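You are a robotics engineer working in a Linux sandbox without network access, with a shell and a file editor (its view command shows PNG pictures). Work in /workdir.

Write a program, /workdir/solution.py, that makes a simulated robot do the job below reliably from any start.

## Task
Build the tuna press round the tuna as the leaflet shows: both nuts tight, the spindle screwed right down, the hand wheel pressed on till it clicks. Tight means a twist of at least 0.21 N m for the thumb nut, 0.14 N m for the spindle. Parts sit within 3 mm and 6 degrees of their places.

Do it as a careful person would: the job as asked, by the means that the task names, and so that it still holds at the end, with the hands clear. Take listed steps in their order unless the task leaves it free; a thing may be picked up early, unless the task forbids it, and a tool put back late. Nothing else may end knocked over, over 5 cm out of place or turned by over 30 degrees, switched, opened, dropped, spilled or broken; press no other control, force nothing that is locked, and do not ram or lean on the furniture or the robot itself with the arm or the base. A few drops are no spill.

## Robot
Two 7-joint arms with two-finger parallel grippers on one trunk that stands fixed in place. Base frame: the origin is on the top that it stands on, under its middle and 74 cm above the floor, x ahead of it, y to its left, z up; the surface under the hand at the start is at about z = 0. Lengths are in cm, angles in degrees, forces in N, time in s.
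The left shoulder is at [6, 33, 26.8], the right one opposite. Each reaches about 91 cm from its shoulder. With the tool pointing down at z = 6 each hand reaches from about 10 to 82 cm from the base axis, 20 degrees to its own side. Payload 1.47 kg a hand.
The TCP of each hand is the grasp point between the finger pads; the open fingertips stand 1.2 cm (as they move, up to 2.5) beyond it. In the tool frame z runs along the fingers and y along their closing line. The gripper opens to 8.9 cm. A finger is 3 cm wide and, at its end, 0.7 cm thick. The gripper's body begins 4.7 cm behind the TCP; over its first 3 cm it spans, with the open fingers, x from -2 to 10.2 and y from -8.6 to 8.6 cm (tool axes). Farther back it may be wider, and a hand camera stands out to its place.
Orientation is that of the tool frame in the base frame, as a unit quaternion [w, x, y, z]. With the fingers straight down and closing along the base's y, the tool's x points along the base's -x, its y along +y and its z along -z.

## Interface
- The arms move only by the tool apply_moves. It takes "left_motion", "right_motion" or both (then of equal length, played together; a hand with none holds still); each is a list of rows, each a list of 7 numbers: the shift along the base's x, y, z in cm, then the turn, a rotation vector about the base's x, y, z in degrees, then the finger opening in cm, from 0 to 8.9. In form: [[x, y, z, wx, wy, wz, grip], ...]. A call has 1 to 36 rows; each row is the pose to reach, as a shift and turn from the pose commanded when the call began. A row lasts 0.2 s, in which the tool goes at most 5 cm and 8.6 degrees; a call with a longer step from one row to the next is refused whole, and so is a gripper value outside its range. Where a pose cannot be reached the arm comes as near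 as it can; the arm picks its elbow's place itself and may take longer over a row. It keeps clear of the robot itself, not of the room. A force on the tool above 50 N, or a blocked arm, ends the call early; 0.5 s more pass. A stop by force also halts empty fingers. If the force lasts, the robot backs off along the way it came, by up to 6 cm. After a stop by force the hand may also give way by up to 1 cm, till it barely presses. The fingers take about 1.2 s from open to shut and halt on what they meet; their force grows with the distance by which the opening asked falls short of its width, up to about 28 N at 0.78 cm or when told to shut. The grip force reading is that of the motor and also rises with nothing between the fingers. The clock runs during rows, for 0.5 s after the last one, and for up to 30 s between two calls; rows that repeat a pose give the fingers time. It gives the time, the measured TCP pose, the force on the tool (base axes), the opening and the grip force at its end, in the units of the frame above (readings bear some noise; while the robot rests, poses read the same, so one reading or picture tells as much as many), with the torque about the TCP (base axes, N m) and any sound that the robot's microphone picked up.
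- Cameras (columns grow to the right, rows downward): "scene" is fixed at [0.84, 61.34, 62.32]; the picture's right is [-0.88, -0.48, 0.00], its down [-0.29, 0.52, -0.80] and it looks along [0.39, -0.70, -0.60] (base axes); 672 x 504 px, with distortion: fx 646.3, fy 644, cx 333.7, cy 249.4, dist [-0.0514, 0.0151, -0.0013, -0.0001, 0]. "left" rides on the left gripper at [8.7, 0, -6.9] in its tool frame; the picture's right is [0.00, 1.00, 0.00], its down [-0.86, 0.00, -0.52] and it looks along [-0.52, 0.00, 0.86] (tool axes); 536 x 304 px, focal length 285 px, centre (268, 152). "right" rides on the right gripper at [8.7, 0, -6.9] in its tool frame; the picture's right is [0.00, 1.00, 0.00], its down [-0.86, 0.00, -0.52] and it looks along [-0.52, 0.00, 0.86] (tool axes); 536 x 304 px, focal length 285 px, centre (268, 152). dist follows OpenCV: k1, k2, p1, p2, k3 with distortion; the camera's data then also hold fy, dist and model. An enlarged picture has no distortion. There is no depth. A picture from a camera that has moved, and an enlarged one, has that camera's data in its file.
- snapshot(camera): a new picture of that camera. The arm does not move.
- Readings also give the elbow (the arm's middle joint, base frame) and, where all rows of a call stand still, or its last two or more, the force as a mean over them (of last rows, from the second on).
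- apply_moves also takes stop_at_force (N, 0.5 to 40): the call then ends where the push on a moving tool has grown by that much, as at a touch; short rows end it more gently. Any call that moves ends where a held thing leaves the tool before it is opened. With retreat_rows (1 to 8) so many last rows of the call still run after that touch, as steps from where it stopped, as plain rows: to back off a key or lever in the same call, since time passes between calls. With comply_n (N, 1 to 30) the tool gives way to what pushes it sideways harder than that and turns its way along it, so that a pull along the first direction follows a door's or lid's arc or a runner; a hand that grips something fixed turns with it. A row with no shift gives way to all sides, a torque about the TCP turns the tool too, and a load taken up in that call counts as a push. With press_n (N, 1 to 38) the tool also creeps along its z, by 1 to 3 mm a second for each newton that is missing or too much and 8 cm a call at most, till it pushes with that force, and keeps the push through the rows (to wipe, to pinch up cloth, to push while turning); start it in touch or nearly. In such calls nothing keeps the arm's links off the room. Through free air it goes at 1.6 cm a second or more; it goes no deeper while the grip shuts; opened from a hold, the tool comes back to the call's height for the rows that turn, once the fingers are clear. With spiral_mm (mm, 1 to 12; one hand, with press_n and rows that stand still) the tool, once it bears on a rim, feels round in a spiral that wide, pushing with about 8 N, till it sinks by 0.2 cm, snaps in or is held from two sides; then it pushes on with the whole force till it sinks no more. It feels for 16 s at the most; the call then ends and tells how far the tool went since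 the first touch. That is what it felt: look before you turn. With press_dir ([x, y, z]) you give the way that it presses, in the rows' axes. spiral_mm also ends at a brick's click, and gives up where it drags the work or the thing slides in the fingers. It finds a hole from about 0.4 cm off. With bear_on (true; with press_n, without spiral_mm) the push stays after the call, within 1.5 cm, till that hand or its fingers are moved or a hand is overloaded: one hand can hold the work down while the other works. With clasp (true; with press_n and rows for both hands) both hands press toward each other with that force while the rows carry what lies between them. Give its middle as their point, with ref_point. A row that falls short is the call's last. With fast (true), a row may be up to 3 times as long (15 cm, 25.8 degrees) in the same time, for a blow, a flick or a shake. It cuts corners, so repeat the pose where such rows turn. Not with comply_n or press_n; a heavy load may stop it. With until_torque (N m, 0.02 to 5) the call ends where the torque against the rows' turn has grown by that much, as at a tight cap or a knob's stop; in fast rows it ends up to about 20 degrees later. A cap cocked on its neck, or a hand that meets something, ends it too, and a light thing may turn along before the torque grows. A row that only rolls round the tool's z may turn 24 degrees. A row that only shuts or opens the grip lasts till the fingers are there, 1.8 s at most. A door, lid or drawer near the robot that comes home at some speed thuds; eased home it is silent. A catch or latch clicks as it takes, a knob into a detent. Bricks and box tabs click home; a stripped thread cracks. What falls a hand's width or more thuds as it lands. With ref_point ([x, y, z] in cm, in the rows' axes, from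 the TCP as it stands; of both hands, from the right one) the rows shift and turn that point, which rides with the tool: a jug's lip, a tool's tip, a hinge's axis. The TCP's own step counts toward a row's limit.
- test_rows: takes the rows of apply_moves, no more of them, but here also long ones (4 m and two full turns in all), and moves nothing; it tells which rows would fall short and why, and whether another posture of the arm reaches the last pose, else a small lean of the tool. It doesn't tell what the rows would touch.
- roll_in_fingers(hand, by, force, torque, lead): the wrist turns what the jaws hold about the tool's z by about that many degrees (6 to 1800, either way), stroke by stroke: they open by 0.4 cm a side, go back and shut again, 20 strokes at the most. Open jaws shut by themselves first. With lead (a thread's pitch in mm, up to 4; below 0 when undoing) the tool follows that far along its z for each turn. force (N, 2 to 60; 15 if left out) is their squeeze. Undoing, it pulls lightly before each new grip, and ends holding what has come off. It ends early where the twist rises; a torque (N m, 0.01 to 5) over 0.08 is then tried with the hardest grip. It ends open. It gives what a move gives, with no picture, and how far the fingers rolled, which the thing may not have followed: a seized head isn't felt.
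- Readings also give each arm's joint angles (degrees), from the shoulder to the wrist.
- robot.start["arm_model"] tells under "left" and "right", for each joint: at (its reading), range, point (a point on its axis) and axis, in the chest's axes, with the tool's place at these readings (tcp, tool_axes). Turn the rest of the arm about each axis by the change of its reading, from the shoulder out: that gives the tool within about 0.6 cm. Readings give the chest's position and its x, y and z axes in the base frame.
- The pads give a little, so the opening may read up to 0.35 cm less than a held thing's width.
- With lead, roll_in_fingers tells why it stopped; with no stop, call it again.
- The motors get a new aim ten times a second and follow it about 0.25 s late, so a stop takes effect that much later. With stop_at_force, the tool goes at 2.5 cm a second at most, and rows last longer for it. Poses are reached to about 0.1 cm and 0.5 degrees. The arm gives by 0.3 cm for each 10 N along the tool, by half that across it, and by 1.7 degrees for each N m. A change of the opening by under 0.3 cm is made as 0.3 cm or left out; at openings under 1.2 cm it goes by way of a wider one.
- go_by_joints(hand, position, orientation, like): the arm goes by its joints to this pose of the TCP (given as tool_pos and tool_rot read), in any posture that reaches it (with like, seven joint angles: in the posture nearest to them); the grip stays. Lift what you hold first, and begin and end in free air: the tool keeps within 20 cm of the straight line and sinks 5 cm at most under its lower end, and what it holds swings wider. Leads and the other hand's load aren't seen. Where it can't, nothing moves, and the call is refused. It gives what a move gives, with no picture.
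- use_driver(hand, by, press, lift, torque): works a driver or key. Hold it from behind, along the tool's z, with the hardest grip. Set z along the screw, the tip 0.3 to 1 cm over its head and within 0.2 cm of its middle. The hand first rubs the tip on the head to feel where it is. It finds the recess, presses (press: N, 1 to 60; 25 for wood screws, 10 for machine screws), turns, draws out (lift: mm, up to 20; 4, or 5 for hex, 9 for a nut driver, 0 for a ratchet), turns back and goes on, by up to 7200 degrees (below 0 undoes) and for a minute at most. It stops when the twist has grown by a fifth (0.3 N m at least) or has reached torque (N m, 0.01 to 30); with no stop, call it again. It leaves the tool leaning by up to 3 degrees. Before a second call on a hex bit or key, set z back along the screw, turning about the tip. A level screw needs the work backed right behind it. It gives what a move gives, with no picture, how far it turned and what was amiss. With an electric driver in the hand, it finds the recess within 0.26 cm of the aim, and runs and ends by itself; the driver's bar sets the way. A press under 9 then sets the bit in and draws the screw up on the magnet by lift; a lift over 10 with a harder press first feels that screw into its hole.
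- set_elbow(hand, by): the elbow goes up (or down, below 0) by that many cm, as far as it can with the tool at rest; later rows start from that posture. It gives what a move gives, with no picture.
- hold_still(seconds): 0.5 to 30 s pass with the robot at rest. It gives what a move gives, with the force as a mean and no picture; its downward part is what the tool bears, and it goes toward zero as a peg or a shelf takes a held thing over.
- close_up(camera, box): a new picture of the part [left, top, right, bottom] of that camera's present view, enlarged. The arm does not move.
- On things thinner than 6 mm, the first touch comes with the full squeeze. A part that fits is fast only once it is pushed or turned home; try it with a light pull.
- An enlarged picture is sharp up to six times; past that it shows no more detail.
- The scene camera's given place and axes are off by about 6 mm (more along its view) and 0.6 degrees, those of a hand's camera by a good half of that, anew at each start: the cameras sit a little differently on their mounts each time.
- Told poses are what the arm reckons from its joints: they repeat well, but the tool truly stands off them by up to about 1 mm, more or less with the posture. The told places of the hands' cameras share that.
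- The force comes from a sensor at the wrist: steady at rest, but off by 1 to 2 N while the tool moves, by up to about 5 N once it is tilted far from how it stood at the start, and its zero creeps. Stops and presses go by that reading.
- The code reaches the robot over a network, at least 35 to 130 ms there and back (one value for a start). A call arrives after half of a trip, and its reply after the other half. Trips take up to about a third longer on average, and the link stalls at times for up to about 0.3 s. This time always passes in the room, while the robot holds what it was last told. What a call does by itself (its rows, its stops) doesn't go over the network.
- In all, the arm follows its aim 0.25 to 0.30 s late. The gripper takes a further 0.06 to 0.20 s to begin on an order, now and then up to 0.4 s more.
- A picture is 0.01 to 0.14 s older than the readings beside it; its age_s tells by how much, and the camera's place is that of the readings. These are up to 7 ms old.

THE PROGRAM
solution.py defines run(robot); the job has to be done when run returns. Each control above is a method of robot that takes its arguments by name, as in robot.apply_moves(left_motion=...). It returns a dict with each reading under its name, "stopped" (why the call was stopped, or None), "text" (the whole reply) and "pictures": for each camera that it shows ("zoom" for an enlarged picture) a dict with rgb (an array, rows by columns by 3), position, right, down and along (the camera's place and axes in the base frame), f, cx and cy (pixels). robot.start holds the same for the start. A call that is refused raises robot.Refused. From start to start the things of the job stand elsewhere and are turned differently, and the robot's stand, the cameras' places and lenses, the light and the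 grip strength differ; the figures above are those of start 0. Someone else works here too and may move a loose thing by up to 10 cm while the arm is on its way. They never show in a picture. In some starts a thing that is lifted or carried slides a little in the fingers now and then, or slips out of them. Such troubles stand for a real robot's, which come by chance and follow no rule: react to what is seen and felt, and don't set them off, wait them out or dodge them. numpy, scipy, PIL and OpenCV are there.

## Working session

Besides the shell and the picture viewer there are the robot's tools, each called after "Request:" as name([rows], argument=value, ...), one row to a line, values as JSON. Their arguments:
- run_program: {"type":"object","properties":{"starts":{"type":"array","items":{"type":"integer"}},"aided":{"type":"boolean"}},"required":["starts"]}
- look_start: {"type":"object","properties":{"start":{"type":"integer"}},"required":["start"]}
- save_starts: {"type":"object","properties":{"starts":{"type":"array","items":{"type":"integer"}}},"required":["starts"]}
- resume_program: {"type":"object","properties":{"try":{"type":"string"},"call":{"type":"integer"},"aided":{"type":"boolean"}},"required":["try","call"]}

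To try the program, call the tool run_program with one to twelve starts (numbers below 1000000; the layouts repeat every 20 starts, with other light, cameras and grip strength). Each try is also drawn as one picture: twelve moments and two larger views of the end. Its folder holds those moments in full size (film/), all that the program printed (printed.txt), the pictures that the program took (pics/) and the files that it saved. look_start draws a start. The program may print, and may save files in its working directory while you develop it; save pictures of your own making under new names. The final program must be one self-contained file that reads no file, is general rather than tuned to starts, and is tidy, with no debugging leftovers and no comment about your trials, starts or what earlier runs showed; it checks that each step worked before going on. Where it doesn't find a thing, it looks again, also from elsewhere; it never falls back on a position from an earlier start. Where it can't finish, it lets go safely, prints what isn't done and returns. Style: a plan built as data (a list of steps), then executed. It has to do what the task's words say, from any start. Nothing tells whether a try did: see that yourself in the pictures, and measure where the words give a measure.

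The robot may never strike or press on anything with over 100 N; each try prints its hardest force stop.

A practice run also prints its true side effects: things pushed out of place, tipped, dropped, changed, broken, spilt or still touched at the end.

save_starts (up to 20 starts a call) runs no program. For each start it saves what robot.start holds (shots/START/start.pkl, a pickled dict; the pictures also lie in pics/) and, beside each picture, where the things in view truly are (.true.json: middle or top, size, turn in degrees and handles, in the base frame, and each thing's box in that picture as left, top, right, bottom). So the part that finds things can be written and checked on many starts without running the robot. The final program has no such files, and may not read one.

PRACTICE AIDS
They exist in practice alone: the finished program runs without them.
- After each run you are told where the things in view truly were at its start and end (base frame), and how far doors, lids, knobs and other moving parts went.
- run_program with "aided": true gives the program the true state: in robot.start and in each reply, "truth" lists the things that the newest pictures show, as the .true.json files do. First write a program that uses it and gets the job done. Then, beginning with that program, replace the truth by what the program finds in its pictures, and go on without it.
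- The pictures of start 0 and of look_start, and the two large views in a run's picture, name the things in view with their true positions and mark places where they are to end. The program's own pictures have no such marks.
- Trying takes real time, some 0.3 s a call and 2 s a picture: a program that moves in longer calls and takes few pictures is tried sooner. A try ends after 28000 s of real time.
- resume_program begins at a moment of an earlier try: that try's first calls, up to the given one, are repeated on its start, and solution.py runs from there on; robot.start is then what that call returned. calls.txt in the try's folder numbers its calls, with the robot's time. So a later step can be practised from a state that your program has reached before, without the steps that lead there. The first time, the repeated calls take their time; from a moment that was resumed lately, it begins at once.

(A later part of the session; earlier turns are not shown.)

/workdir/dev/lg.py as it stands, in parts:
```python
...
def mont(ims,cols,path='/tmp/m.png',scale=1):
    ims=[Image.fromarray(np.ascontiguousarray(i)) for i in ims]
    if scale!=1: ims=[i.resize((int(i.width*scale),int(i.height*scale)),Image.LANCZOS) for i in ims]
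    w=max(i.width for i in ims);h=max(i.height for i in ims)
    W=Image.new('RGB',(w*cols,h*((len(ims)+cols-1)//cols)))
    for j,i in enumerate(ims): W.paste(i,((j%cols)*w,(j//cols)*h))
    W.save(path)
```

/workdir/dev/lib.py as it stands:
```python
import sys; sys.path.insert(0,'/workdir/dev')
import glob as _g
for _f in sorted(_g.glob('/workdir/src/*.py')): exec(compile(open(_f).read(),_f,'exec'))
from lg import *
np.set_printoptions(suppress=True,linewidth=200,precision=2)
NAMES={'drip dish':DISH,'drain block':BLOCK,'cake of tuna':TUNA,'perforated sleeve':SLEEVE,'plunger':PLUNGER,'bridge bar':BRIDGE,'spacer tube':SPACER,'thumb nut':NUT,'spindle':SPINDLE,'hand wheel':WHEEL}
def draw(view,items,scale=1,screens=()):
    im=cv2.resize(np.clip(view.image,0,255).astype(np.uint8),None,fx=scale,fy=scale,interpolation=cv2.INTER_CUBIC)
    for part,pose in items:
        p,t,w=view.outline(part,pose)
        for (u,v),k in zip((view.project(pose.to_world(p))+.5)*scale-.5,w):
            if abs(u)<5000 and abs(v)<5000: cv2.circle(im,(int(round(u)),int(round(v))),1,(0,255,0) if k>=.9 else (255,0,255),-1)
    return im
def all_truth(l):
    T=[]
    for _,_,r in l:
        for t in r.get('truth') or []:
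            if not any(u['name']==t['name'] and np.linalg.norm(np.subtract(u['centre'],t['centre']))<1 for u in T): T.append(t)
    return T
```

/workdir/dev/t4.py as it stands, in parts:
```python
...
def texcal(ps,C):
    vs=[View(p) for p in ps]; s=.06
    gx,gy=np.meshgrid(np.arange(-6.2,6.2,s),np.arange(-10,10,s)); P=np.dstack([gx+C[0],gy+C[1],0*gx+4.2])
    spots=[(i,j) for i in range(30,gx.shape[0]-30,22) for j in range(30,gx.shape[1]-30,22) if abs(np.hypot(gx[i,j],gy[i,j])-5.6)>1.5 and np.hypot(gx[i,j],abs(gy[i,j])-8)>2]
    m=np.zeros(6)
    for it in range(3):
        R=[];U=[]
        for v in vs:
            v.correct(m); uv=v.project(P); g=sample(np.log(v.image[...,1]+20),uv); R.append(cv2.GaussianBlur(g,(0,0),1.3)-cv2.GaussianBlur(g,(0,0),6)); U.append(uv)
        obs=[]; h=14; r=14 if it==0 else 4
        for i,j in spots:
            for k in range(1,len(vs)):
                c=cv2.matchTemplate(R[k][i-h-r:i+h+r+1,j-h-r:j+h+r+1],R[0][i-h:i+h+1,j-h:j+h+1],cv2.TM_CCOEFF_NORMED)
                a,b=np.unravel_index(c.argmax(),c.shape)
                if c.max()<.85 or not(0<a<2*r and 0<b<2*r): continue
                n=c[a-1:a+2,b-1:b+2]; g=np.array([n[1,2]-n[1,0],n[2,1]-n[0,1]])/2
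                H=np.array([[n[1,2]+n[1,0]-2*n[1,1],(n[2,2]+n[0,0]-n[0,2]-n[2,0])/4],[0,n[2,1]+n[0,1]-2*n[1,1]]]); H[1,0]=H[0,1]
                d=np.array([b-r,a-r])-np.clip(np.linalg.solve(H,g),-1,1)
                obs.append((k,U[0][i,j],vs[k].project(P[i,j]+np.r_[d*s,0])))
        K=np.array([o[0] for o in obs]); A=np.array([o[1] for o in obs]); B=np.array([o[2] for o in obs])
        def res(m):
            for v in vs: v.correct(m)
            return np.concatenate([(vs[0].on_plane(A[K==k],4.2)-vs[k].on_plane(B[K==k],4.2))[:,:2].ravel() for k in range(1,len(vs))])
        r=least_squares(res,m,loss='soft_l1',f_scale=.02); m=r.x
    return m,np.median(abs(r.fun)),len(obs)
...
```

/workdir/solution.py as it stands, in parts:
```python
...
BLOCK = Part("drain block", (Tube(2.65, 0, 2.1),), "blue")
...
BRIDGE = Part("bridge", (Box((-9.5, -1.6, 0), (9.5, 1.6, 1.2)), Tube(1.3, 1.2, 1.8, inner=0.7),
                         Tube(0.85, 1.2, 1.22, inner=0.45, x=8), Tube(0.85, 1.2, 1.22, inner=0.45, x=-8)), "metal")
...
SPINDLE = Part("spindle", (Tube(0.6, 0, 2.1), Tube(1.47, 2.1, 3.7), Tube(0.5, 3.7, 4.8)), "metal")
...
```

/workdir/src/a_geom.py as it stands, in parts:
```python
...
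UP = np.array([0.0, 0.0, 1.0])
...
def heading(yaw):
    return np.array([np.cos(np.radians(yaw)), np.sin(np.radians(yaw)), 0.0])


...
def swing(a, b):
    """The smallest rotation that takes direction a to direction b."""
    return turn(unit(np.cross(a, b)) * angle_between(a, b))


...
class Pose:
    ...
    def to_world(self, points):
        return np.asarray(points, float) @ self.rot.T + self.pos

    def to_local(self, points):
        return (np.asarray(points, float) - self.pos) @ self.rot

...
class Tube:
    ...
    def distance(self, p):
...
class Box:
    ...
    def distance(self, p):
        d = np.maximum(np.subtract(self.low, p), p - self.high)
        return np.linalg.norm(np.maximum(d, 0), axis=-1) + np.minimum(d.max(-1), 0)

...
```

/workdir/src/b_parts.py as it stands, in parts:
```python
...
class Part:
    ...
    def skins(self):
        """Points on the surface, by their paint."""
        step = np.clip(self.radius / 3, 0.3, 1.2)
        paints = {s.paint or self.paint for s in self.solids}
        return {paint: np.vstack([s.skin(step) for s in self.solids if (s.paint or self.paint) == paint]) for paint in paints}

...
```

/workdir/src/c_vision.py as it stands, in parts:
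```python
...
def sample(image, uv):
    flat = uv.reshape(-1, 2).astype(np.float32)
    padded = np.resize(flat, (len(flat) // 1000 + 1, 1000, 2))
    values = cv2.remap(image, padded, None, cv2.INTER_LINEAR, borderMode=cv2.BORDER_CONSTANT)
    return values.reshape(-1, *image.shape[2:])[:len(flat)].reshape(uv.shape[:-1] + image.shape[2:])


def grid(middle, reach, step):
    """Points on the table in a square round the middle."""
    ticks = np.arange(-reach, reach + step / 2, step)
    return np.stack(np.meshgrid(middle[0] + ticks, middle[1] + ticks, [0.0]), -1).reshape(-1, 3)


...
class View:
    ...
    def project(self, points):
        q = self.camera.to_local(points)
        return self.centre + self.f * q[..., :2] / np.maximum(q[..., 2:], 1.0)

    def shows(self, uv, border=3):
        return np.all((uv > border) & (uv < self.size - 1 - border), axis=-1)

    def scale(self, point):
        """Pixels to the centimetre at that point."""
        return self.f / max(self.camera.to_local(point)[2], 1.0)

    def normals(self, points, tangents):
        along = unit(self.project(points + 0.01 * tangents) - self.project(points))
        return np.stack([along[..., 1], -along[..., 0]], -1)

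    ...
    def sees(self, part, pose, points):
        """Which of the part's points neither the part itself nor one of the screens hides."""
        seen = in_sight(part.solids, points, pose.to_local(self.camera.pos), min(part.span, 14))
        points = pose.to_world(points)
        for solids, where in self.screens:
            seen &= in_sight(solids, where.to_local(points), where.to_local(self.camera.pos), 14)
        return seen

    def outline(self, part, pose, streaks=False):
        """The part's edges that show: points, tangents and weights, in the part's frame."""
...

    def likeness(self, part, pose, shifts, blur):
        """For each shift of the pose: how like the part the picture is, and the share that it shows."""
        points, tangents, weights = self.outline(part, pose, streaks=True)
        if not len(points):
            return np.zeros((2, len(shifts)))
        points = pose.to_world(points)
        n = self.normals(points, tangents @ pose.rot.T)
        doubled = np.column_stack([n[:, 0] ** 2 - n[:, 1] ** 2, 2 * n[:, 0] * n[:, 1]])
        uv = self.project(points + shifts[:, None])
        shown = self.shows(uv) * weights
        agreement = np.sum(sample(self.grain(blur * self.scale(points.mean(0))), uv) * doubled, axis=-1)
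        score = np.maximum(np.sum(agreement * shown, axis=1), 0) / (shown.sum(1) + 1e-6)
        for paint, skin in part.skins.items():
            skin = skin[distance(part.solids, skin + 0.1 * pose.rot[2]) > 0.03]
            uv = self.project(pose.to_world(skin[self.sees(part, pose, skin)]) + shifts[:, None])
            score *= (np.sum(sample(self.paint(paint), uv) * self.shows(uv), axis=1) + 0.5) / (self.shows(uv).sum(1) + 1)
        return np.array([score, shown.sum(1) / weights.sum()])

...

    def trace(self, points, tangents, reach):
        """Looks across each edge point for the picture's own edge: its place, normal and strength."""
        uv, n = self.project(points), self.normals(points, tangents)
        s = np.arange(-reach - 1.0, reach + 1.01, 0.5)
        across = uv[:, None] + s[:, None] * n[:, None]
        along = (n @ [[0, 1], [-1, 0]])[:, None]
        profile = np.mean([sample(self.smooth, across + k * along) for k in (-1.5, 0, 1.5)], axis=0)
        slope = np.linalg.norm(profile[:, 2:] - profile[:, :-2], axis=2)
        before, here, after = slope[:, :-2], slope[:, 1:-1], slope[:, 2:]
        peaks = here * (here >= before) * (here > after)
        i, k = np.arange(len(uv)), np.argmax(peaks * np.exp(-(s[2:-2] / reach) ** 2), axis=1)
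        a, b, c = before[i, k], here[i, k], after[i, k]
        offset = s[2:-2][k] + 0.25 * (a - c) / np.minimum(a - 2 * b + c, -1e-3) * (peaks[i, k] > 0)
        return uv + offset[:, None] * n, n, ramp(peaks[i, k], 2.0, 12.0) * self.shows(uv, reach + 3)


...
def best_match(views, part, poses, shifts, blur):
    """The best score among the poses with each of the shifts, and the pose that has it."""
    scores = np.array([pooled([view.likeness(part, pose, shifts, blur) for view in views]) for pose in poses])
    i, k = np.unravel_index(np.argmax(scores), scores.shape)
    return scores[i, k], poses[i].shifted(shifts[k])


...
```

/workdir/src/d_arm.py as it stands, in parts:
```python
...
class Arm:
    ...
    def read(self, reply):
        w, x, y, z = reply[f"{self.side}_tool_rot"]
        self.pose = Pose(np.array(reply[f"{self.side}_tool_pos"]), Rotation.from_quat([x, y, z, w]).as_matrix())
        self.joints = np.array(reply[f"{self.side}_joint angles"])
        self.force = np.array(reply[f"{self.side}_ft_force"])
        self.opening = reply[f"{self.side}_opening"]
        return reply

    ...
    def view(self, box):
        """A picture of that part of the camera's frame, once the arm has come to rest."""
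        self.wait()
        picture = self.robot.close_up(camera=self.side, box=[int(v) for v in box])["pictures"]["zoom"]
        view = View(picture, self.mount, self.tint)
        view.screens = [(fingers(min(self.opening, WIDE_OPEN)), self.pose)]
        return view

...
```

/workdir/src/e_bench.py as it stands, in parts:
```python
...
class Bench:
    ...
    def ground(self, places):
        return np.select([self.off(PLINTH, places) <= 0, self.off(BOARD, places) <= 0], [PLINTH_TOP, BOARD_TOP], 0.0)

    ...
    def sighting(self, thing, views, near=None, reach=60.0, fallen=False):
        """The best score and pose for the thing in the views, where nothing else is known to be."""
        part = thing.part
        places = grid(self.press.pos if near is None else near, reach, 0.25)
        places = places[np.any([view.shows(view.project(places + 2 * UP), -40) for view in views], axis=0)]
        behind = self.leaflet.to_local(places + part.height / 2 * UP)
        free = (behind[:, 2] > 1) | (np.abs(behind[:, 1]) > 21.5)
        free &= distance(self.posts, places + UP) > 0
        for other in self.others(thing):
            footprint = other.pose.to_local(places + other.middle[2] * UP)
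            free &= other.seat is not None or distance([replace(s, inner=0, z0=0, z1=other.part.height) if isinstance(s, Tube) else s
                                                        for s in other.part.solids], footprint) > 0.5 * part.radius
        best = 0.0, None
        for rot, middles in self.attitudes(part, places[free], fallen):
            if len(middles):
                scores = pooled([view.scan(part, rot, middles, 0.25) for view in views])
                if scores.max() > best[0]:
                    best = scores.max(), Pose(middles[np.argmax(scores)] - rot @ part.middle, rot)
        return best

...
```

```bash
cd /workdir && python3 - <<'E'
s=open('src/c_vision.py').read()
a=s.index('    def likeness(self'); b=s.index('    def trace(self')
s=s[:a]+'''    def read_off(self, image, points, shifts):
        """The image's values at the points under each of the shifts, and which are in the frame."""
        q = np.float32(self.camera.to_local(points)).T[:, None] + np.float32(shifts @ self.camera.rot).T[:, :, None]
        zoom = np.float32(self.f) / np.maximum(q[2], 1)
        u, v = (q[k] * zoom + np.float32(self.centre[k]) for k in (0, 1))
        width, height = self.size.tolist()
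        return cv2.remap(image, u, v, cv2.INTER_LINEAR), (u > 1) & (v > 1) & (u < width - 2) & (v < height - 2)

    def likeness(self, part, pose, shifts, blur):
        """For each shift of the pose: how like the part the picture is, and the share that it shows."""
        points, tangents, weights = self.outline(part, pose, streaks=True)
        if not len(points):
            return np.zeros((2, len(shifts)))
        points = pose.to_world(points)
        nx, ny = self.normals(points, tangents @ pose.rot.T).T
        doubled = np.float32(np.column_stack([nx * nx - ny * ny, 2 * nx * ny]) * weights[:, None])
        grain, shown = self.read_off(self.grain(blur * self.scale(points.mean(0))), points, shifts)
        share = shown @ np.float32(weights)
        score = np.maximum(grain.reshape(len(shifts), -1) @ doubled.ravel(), 0) / (share + 1e-6)
        for paint, skin in part.skins.items():
            skin = skin[distance(part.solids, skin + 0.1 * pose.rot[2]) > 0.03]
            skin = skin[::len(skin) // 60 + 1]
            skin = skin[self.sees(part, pose, skin)]
            if len(skin):
                fitting, shown = self.read_off(self.paint(paint), pose.to_world(skin), shifts)
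                score *= (fitting.sum(1) + 0.7) / (shown.sum(1) + 1)
        return np.array([score, share / weights.sum()])

    def promise(self, part, places):
        """A quick guess whether the part could lie at each of the places: edges and paint are near."""
        size = int(part.radius * self.scale(self.camera.pos * [1, 1, 0]) / 2) * 4 + 1
        edgy = cv2.dilate(np.linalg.norm(self.grain(1.5), axis=2), np.ones((size + 4, size + 4)))
        uv = self.project(places)
        return (sample(edgy, uv) > 0.4) & (sample(cv2.blur(self.paint(part.paint), (size, size)), uv) > 0.3)

    def scan(self, part, rot, places, step):
        """The likeness for the part, turned by rot, with its middle at each of many places."""
        result = np.zeros((2, len(places)))
        near = np.flatnonzero(self.shows(self.project(places), -10))
        tiles = np.floor(places[near, :2] / (60 * step)) @ [1, 1000]
        for tile in np.unique(tiles):
            chosen = near[tiles == tile]
            middle = places[chosen].mean(0)
            result[:, chosen] = self.likeness(part, Pose(middle - rot @ part.middle, rot), places[chosen] - middle, 0.6 * step)
        return result

'''+s[b:]
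s=s.replace('''        return np.all((uv > border) & (uv < self.size - 1 - border), axis=-1)''','''        inside = (uv > border) & (uv < self.size - 1 - border)
        return inside[..., 0] & inside[..., 1]''')
open('src/c_vision.py','w').write(s)
s=open('src/e_bench.py').read()
s=s.replace("        places = places[np.any([view.shows(view.project(places + 2 * UP), -40) for view in views], axis=0)]\n","""        tops = places + (self.ground(places) + (part.radius if fallen else 0.8 * part.height))[:, None] * UP
        places = places[np.any([view.promise(part, tops) for view in views], axis=0)]
""")
open('src/e_bench.py','w').write(s)
s=open('src/a_geom.py').read()
s=s.replace('''        d = np.maximum(np.subtract(self.low, p), p - self.high)
        return np.linalg.norm(np.maximum(d, 0), axis=-1) + np.minimum(d.max(-1), 0)''','''        x, y, z = (np.maximum(self.low[k] - p[..., k], p[..., k] - self.high[k]) for k in range(3))
        outside = np.sqrt(np.maximum(x, 0) ** 2 + np.maximum(y, 0) ** 2 + np.maximum(z, 0) ** 2)
        return outside + np.minimum(np.maximum(np.maximum(x, y), z), 0)''')
open('src/a_geom.py','w').write(s)
s=open('dev/t6p.py').read()
s+='''
for v in vs:
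    print([(th.part.name[:6],*v.likeness(th.part,th.pose,np.zeros((1,3)),.15)[:,0].round(2).tolist()) for th in b.things if th.part in(BLOCK,BRIDGE,SPINDLE) and v.shows(v.project(th.middle))])
t=[t for t in T if t['name']=='spindle'][0]; print(t)
v=vs[4]; print([round(float(best_match([v],SPINDLE,[Pose(t['centre']-swing(UP,heading(y))@SPINDLE.middle,swing(UP,heading(y)))],grid([0,0],.5,.1),.15)[0]),2) for y in range(0,360,20)])
mont([draw(v,[(th.part,th.pose) for th in b.things]+[(LEAFLET,b.leaflet)],1.5) for v in (vs[2],vs[4])],2)
'''
open('dev/t6p.py','w').write(s)
E
cd dev; export OMP_NUM_THREADS=1 OPENBLAS_NUM_THREADS=1; timeout 400 python3 -m cProfile -s tottime t6p.py 2>&1 | head -38 | cut -c1-200
```

```text
leaflet [-11.6  -0.2]
bridge 28
drip dish 75
drain block 43
tuna 58
sleeve 60
plunger 78
hand wheel 43
thumb nut 56 55
spacer 58 56!2:0.9
spindle 29!2:30.8(-160)
t 16
false spacer 33
false spindle 28
false thumb nut 0
false sleeve 26
[('bridge', 0.18, 0.64)]
[('drain ', 0.67, 1.0)]
[('drain ', 0.21, 1.0), ('spindl', 0.0, 1.0)]
[]
[('bridge', 0.39, 0.68)]
{'name': 'spindle', 'centre': [38.5, -17.2, 2.7], 'size': [3.0, 3.0, 4.8], 'yaw': 160.0, 'tilt': 90, 'foot_top_z': [1.2, 4.2]}
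[0.18, 0.04, 0.07, 0.12, 0.08, 0.07, 0.1, 0.16, 0.09, 0.02, 0.07, 0.07, 0.08, 0.06, 0.09, 0.09, 0.17, 0.16]
         3803298 function calls (3785785 primitive calls) in 28.575 seconds

   Ordered by: internal time

   ncalls  tottime  percall  cumtime  percall filename:lineno(function)
     6069   10.841    0.002   15.138    0.002 c_vision.py:105(read_off)
     6231    3.392    0.001    3.392    0.001 {remap}
    24788    2.992    0.000    3.017    0.000 a_geom.py:117(distance)
    18207    0.988    0.000    0.988    0.000 c_vision.py:109(<genexpr>)
    64236    0.935    0.000    0.935    0.000 {method 'reduce' of 'numpy.ufunc' objects}
     3001    0.725    0.000   24.427    0.008 c_vision.py:113(likeness)
     6095    0.689    0.000    3.676    0.001 a_geom.py:209(in_sight)
    24985    0.598    0.000    0.606    0.000 a_geom.py:71(to_local)
     6495    0.595    0.000    0.977    0.000 c_vision.py:53(project)
    20188    0.574    0.000    1.640    0.000 a_geom.py:126(rim)
```

View /tmp/m.png

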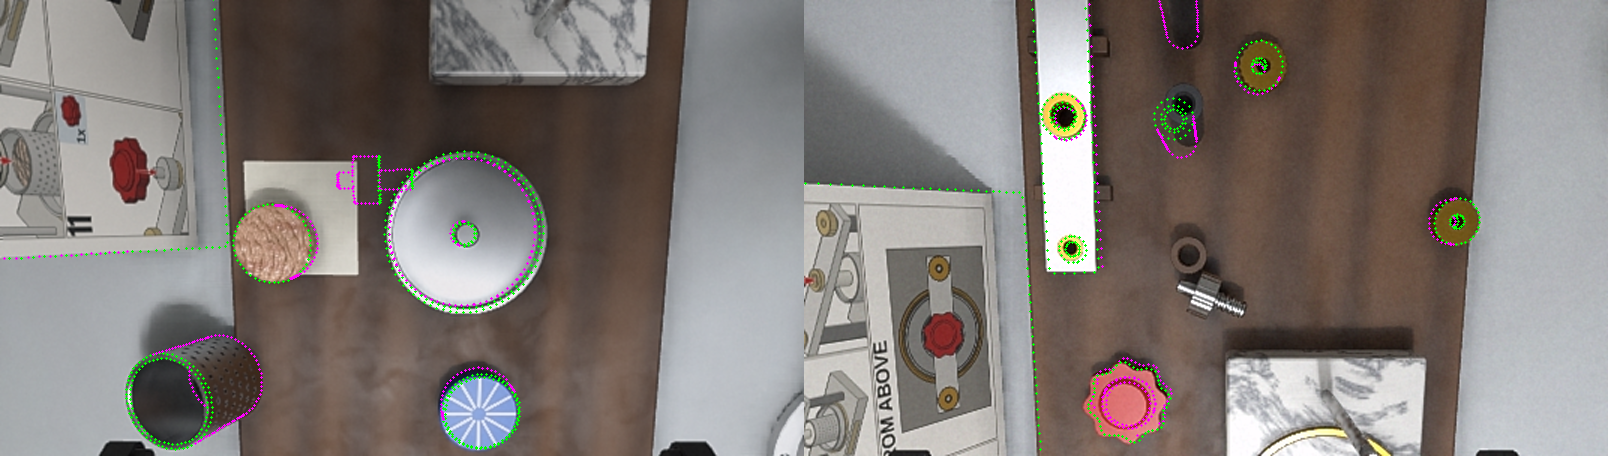

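```bash
cd /workdir && ls -la . src dev runs 2>/dev/null | head -100
```

```text
.:
total 68
drwxr-xr-x  9 agent agent  4096 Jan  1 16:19 .
drwxr-xr-x 22 root  root   4096 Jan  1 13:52 ..
drwxr-xr-x  2 agent agent  4096 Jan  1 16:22 __pycache__
drwxr-xr-x  2 agent agent  4096 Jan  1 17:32 dev
drwxr-xr-x  2 agent agent  4096 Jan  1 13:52 pics
drwxr-xr-x 33 agent agent  4096 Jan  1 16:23 runs
drwxr-xr-x 22 agent agent  4096 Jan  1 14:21 shots
-rw-r--r--  1 agent agent 23722 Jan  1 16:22 solution.py
drwxr-xr-x  2 agent agent  4096 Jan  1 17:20 src
drwxr-xr-x  3 agent agent  4096 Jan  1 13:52 start0

dev:
total 120
drwxr-xr-x 2 agent agent 4096 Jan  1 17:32 .
drwxr-xr-x 9 agent agent 4096 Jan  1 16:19 ..
-rw-r--r-- 1 agent agent 5647 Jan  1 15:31 base.py
-rwxr-xr-x 1 agent agent  124 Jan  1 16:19 build.sh
-rw-r--r-- 1 agent agent  901 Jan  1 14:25 e1.py
-rw-r--r-- 1 agent agent 1748 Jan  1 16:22 e10.py
-rw-r--r-- 1 agent agent  327 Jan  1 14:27 e2.py
-rw-r--r-- 1 agent agent 2052 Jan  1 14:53 e3.py
-rw-r--r-- 1 agent agent 1176 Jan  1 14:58 e4.py
-rw-r--r-- 1 agent agent  746 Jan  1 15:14 e5.py
-rw-r--r-- 1 agent agent  653 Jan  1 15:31 e6.py
-rw-r--r-- 1 agent agent  891 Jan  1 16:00 e7.py
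-rw-r--r-- 1 agent agent  908 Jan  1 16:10 e8.py
-rw-r--r-- 1 agent agent 1794 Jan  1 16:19 e9.py
-rw-r--r-- 1 agent agent  948 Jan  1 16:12 lg.py
-rw-r--r-- 1 agent agent 1104 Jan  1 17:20 lib.py
-rw-r--r-- 1 agent agent 1172 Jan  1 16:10 logger.py
-rw-r--r-- 1 agent agent  360 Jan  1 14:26 mont.py
-rw-r--r-- 1 agent agent 3493 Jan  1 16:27 mounts.pkl
-rw-r--r-- 1 agent agent 1513 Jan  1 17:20 prof.py
-rw-r--r-- 1 agent agent 1574 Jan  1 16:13 t1.py
-rw-r--r-- 1 agent agent 1333 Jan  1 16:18 t2.py
-rw-r--r-- 1 agent agent  563 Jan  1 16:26 t3.py
-rw-r--r-- 1 agent agent 2524 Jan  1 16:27 t4.py
-rw-r--r-- 1 agent agent  781 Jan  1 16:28 t5.py
-rw-r--r-- 1 agent agent 1776 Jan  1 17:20 t6.py
-rw-r--r-- 1 agent agent 2303 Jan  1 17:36 t6p.py
-rw-r--r-- 1 agent agent 1527 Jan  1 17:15 t7.py
-rw-r--r-- 1 agent agent 2826 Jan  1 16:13 v0.py

runs:
total 132
drwxr-xr-x 33 agent agent 4096 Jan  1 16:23 .
drwxr-xr-x  9 agent agent 4096 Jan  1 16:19 ..
drwxr-xr-x  4 agent agent 4096 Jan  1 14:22 002_start19
drwxr-xr-x  3 agent agent 4096 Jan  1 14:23 003_start14
drwxr-xr-x  4 agent agent 4096 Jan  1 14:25 004_start1
drwxr-xr-x  4 agent agent 4096 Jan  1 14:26 005_start1
drwxr-xr-x  4 agent agent 4096 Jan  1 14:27 006_start5
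drwxr-xr-x  4 agent agent 4096 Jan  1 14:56 007_start5
drwxr-xr-x  4 agent agent 4096 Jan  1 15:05 008_start5
drwxr-xr-x  4 agent agent 4096 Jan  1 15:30 009_start5
drwxr-xr-x  4 agent agent 4096 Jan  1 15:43 010_start5
drwxr-xr-x  4 agent agent 4096 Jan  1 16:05 011_start5
drwxr-xr-x  4 agent agent 4096 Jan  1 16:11 012_start0
drwxr-xr-x  4 agent agent 4096 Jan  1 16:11 012_start1
drwxr-xr-x  4 agent agent 4096 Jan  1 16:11 012_start2
drwxr-xr-x  4 agent agent 4096 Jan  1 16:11 012_start3
drwxr-xr-x  4 agent agent 4096 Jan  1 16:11 012_start4
drwxr-xr-x  4 agent agent 4096 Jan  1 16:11 012_start5
drwxr-xr-x  4 agent agent 4096 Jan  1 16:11 012_start6
drwxr-xr-x  4 agent agent 4096 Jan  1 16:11 012_start7
drwxr-xr-x  4 agent agent 4096 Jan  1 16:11 012_start8
drwxr-xr-x  4 agent agent 4096 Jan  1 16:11 012_start9
drwxr-xr-x  4 agent agent 4096 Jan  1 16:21 013_start10
drwxr-xr-x  4 agent agent 4096 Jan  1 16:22 013_start11
drwxr-xr-x  4 agent agent 4096 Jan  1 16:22 013_start12
drwxr-xr-x  4 agent agent 4096 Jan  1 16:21 013_start13
drwxr-xr-x  4 agent agent 4096 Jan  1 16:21 013_start14
drwxr-xr-x  4 agent agent 4096 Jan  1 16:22 013_start15
drwxr-xr-x  4 agent agent 4096 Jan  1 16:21 013_start16
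drwxr-xr-x  4 agent agent 4096 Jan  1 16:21 013_start17
drwxr-xr-x  4 agent agent 4096 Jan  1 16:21 013_start18
drwxr-xr-x  4 agent agent 4096 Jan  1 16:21 013_start19
drwxr-xr-x  4 agent agent 4096 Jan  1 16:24 014_start14

src:
total 52
drwxr-xr-x 2 agent agent  4096 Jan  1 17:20 .
drwxr-xr-x 9 agent agent  4096 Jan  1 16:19 ..
-rw-r--r-- 1 agent agent  7933 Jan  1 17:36 a_geom.py
-rw-r--r-- 1 agent agent  4142 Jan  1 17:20 b_parts.py
-rw-r--r-- 1 agent agent 10533 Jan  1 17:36 c_vision.py
-rw-r--r-- 1 agent agent  7495 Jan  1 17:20 d_arm.py
-rw-r--r-- 1 agent agent  5851 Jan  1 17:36 e_bench.py
```

```bash
cd /workdir && cat src/a_geom.py src/b_parts.py
```

```text
"""Builds the tuna press round the tuna, in the order of the leaflet.

Lengths are in cm, angles in degrees, forces in N. Parts are found in the pictures of the hand
cameras by matching the outlines of simple solid models; the same models keep the hands clear.
"""
from dataclasses import dataclass, field, replace
from functools import cached_property, lru_cache

import cv2
import numpy as np
from scipy.optimize import least_squares
from scipy.spatial.transform import Rotation

UP = np.array([0.0, 0.0, 1.0])


class Trouble(Exception):
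    """A step did not work out as it should."""


# ---------------------------------------------------------------------------- geometry

def unit(v):
    v = np.asarray(v, float)
    return v / np.maximum(np.linalg.norm(v, axis=-1, keepdims=True), 1e-9)


def heading(yaw):
    return np.array([np.cos(np.radians(yaw)), np.sin(np.radians(yaw)), 0.0])


def bearing(v):
    return np.degrees(np.arctan2(v[1], v[0]))


def wrap(angle):
    return (angle + 180.0) % 360.0 - 180.0


def turn(rotvec):
    return Rotation.from_rotvec(np.asarray(rotvec, float), degrees=True).as_matrix()


def rotvec(matrix):
    return Rotation.from_matrix(matrix).as_rotvec(degrees=True)


def angle_between(a, b):
    return np.degrees(np.arccos(np.clip(unit(a) @ unit(b), -1.0, 1.0)))


def swing(a, b):
    """The smallest rotation that takes direction a to direction b."""
    return turn(unit(np.cross(a, b)) * angle_between(a, b))


def pointing_down(yaw, tilt=0.0):
    """Tool axes with the camera's side toward yaw; a positive tilt lifts that side."""
    x = heading(yaw)
    return np.column_stack([x, np.cross(-UP, x), -UP]) @ turn([0.0, tilt, 0.0])


@dataclass(frozen=True)
class Pose:
    pos: np.ndarray
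    rot: np.ndarray = field(default_factory=lambda: np.eye(3))

    def to_world(self, points):
        return np.asarray(points, float) @ self.rot.T + self.pos

    def to_local(self, points):
        return (np.asarray(points, float) - self.pos) @ self.rot

    def __matmul__(self, other):
        return Pose(self.to_world(other.pos), self.rot @ other.rot)

    def inverse(self):
        return Pose(-self.pos @ self.rot, self.rot.T)

    def shifted(self, by):
        return Pose(self.pos + by, self.rot)

    @property
    def axis(self):
        return self.rot[:, 2]

    @property
    def yaw(self):
        return bearing(self.rot[:, 0])

    @property
    def lean(self):
        return angle_between(self.axis, UP)


def at(x, y, z, yaw=0.0):
    return Pose(np.array([x, y, z], float), turn(yaw * UP))


@dataclass(frozen=True)
class Tube:
    """A cylinder along z. It may have a bore, chamfers at its top and a wavy outside."""
    outer: float
    z0: float
    z1: float
    inner: float = 0.0
    bevel: float = 0.0
    flare: float = 0.0
    x: float = 0.0
    y: float = 0.0
    lobes: int = 0
    wave: float = 0.0
    weight: float = 1.0
    paint: str = ""
    hatch: str = ""

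    def distance(self, p):
        r, z = np.hypot(p[..., 0] - self.x, p[..., 1] - self.y), p[..., 2]
        across = r - self.outer + 2 * self.wave + np.maximum(z - self.z1 + self.bevel, 0) * (self.bevel > 0) * (z < self.z1)
        if self.inner:
            across = np.maximum(across, self.inner - r + np.clip(z - self.z1 + self.flare, 0, self.flare))
        along = np.maximum(self.z0 - z, z - self.z1)
        outside = np.hypot(np.maximum(across, 0), np.maximum(along, 0))
        return outside + np.minimum(np.maximum(across, along), 0)

    def rim(self, radius, z, wave=0.0):
        a = np.linspace(0, 2 * np.pi, int(np.clip(20 * radius, 16, 72)), endpoint=False)
        out = np.column_stack([np.cos(a), np.sin(a), 0 * a])
        r = radius - wave + wave * np.cos(self.lobes * a)
        slope = -wave * self.lobes * np.sin(self.lobes * a)
        tangent = unit(r[:, None] * np.column_stack([-out[:, 1], out[:, 0], 0 * a]) + slope[:, None] * out)
        return r[:, None] * out + [self.x, self.y, z], tangent

    def edges(self, eye):
        """Points, tangents and weight of each edge that may show from eye."""
        rims = {(self.outer, self.z0, self.wave), (self.outer, self.z1 - self.bevel, self.wave),
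                (self.outer - self.bevel, self.z1, self.wave)}
        if self.inner:
            rims |= {(self.inner, self.z0, 0), (self.inner, self.z1 - self.flare, 0), (self.inner + self.flare, self.z1, 0)}
        middle = (self.z0 + self.z1) / 2
        for radius, z, wave in sorted(rims):
            near = (z > self.z0) == (eye[2] > middle)
            yield *self.rim(radius, z, wave), self.weight * (1.0 if near else 0.3)
        toward = eye[:2] - [self.x, self.y]
        if np.hypot(*toward) > 1.5 * self.outer and not self.lobes:
            z = spread(self.z0, self.z1, max(0.25, (self.z1 - self.z0) / 20))
            for side in (-1, 1):
                a = bearing(toward) + side * np.degrees(np.arccos(self.outer / np.hypot(*toward)))
                foot = self.outer * heading(a) + [self.x, self.y, 0]
                yield foot + z[:, None] * UP, np.tile(UP, (len(z), 1)), self.weight * 0.5

    def streaks(self, eye):
        """Points on the side toward eye, and the way that threads or highlights run there."""
        a = bearing(eye[:2] - [self.x, self.y]) + np.array([-30, -10, 10, 30])
        out = np.repeat([heading(angle) for angle in a], 6, axis=0)
        points = self.outer * out + [self.x, self.y, 0] + np.tile(spread(self.z0, self.z1, (self.z1 - self.z0) / 6), 4)[:, None] * UP
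        yield points, np.cross(UP, out) if self.hatch == "round" else 0 * out + UP, 1.0

    def skin(self, step):
        """Points on the surface, about step apart."""
        rings = [(r, z) for z in (self.z0, self.z1) for r in spread(self.inner, self.outer - self.wave, step)]
        rings += [(self.outer - self.wave, z) for z in spread(self.z0, self.z1, step)]
        angles = [np.linspace(0, 2 * np.pi, int(6 + 6 * r / step), endpoint=False) for r, _ in rings]
        return np.vstack([np.column_stack([self.x + r * np.cos(a), self.y + r * np.sin(a), z + 0 * a])
                          for (r, z), a in zip(rings, angles)])


@dataclass(frozen=True)
class Box:
    low: tuple
    high: tuple
    weight: float = 1.0
    paint: str = ""
    hatch: str = ""

    def distance(self, p):
        x, y, z = (np.maximum(self.low[k] - p[..., k], p[..., k] - self.high[k]) for k in range(3))
        outside = np.sqrt(np.maximum(x, 0) ** 2 + np.maximum(y, 0) ** 2 + np.maximum(z, 0) ** 2)
        return outside + np.minimum(np.maximum(np.maximum(x, y), z), 0)

    def edges(self, eye):
        (x0, y0, z0), (x1, y1, z1) = self.low, self.high
        for z in (z0, z1):
            near = (2 * z - z0 - z1) * (2 * eye[2] - z0 - z1) > 0
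            corners = np.array([[x0, y0, z], [x1, y0, z], [x1, y1, z], [x0, y1, z]])
            for a, b in zip(corners, np.roll(corners, 1, axis=0)):
                s = spread(0, 1, 0.6 / np.linalg.norm(b - a))[:, None]
                yield a + s * (b - a), unit(b - a) + 0 * s, self.weight * (1.0 if near else 0.3)

    def skin(self, step):
        faces = []
        for k in range(3):
            ticks = [spread(a, b, step) for a, b in zip(self.low, self.high)]
            ticks[k] = [self.low[k], self.high[k]]
            faces.append(np.stack(np.meshgrid(*ticks), -1).reshape(-1, 3))
        return np.vstack(faces)


def spread(a, b, step):
    """The middles of equal pieces of a..b that are about step long."""
    n = max(1, round((b - a) / step))
    return a + (b - a) * (np.arange(n) + 0.5) / n


def distance(solids, points):
    return np.min([solid.distance(points) for solid in solids], axis=0)


def in_sight(solids, points, eye, reach):
    """Which of the points the solids do not hide from eye, within reach of them."""
    rays = points[:, None] + np.arange(0.1, reach, 0.2)[:, None] * unit(eye - points)[:, None]
    return distance(solids, rays).min(1) > -0.015


# ---------------------------------------------------------------------------- the parts

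@dataclass(frozen=True)
class Part:
    """A kind of part. Its frame has its origin under its foot and z along its axis."""
    name: str
    solids: tuple
    paint: str
    width: float = 0.0      # between the fingers
    tips: float = 0.0       # height of the fingertips when it is taken from above
    waist: float = 0.0      # height at which it is taken from the side
    squeeze: float = 1.2    # by how much the opening asked falls short of the width
    repeat: float = 0.0     # the turn after which it looks the same again; 0 if it is round

    @cached_property
    def height(self):
        return max(s.z1 if isinstance(s, Tube) else s.high[2] for s in self.solids)

    @cached_property
    def radius(self):
        return max(s.outer if isinstance(s, Tube) else s.high[1] for s in self.solids)

    @cached_property
    def middle(self):
        return self.height / 2 * UP

    @cached_property
    def skins(self):
        """Points on the surface, by their paint."""
        step = np.clip(self.radius / 3, 0.3, 1.2)
        paints = {s.paint or self.paint for s in self.solids}
        return {paint: np.vstack([s.skin(step) for s in self.solids if (s.paint or self.paint) == paint]) for paint in paints}

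    @cached_property
    def skin(self):
        return np.vstack(list(self.skins.values()))

    @cached_property
    def span(self):
        return np.linalg.norm(np.ptp(self.skin, axis=0))


DISH = Part("drip dish", (Tube(5.15, 0.3, 1.78, inner=4.9), Tube(4.9, 0, 0.4, weight=0.2), Tube(0.78, 0.4, 2.0, bevel=0.1)),
            "metal", width=1.6, tips=0.7)
BLOCK = Part("drain block", (Tube(2.63, 0, 2.1, bevel=0.15),), "blue", width=5.3, tips=0.5, waist=1.05)
TUNA = Part("tuna", (Tube(2.45, 0, 3.0),), "flesh", width=5.0, tips=0.6, waist=1.5, squeeze=0.7)
SLEEVE = Part("sleeve", (Tube(3.05, 0, 6.35, inner=2.75),), "metal", width=6.1, tips=3.4, waist=3.8)
PLUNGER = Part("plunger", (Tube(2.63, 0, 0.75), Tube(0.9, 0.75, 3.4)), "white", width=1.8, tips=1.6)
SPACER = Part("spacer", (Tube(1.0, 0, 9.3, inner=0.47, flare=0.18),), "black", width=2.0, tips=6.5, waist=6.5)
BUSHES = tuple(Tube(0.85, 1.2, 1.22, inner=0.45, x=x, weight=2, paint="brass") for x in (-8, 8))
BRIDGE = Part("bridge", (Box((-9.5, -1.6, 0), (9.5, 1.6, 1.2)), Tube(1.3, 1.2, 1.8, inner=0.63, flare=0.17, paint="brass"), *BUSHES),
              "metal", width=3.2, tips=-0.2, repeat=180)
NUT = Part("thumb nut", (Tube(1.46, 0.5, 1.5, inner=0.45), Tube(0.9, 0, 0.5, inner=0.45)), "brass", width=3.0, tips=0.5, waist=1.0)
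SPINDLE = Part("spindle", (Tube(0.6, 0, 2.1, hatch="round"), Tube(1.47, 2.1, 3.7, hatch="along"),
                           Tube(0.5, 3.7, 4.8, bevel=0.12, hatch="along")), "metal", width=3.0, tips=2.4, waist=2.9)
WHEEL = Part("hand wheel", (Tube(2.85, 0, 1.3, lobes=8, wave=0.21), Tube(1.8, 1.3, 1.7, bevel=0.3, weight=0.4)),
             "red", width=5.3, tips=0.3, waist=0.65, repeat=45)

# The fixed things, in the frame of the press: its origin is on the table under the middle of the
# ring, x points away from the robot and the rods stand on y.
BOARD_TOP, PLINTH_TOP, ROD_TOP, ROD_OFFSET = 1.2, 4.2, 15.8, 8.0
TABLE = Box((-100, -100, -5), (100, 100, 0))
BOARD = Box((-10, -40, 0), (20, 40, BOARD_TOP))
PLINTH = Box((-6.49, -10.47, BOARD_TOP), (6.49, 10.47, PLINTH_TOP - 0.14), weight=0.5)
RING = Part("brass ring", (Tube(5.88, 0, 0.55, inner=5.32, flare=0.2),), "brass")
RODS = tuple(Tube(0.39, PLINTH_TOP, ROD_TOP, bevel=0.09, y=y, weight=0.5) for y in (-ROD_OFFSET, ROD_OFFSET))
PRESS = Part("press", (replace(RING.solids[0], z0=PLINTH_TOP, z1=PLINTH_TOP + RING.height, paint="brass"), PLINTH, *RODS), "metal")
CUP = Tube(1.2, BOARD_TOP, 2.8, inner=0.7, x=9, y=-17)
BRIDGE_REST_TOP = 2.4
BRIDGE_RESTS = tuple(Box((14, y - 0.6, BOARD_TOP), (19, y + 0.6, BRIDGE_REST_TOP)) for y in (-30, -21))
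WALLS = (Box((-100, -70, 0), (100, -59, 150)), Box((42, -100, 0), (50, 100, 150)))
LEAFLET = Part("leaflet", (Box((0, -21, -0.4), (29.7, 21, 0)),), "any")
LEAFLET_STAND = Pose(np.array([22.4, 0.0, 0.3]), turn([0, -63, 0]))
```

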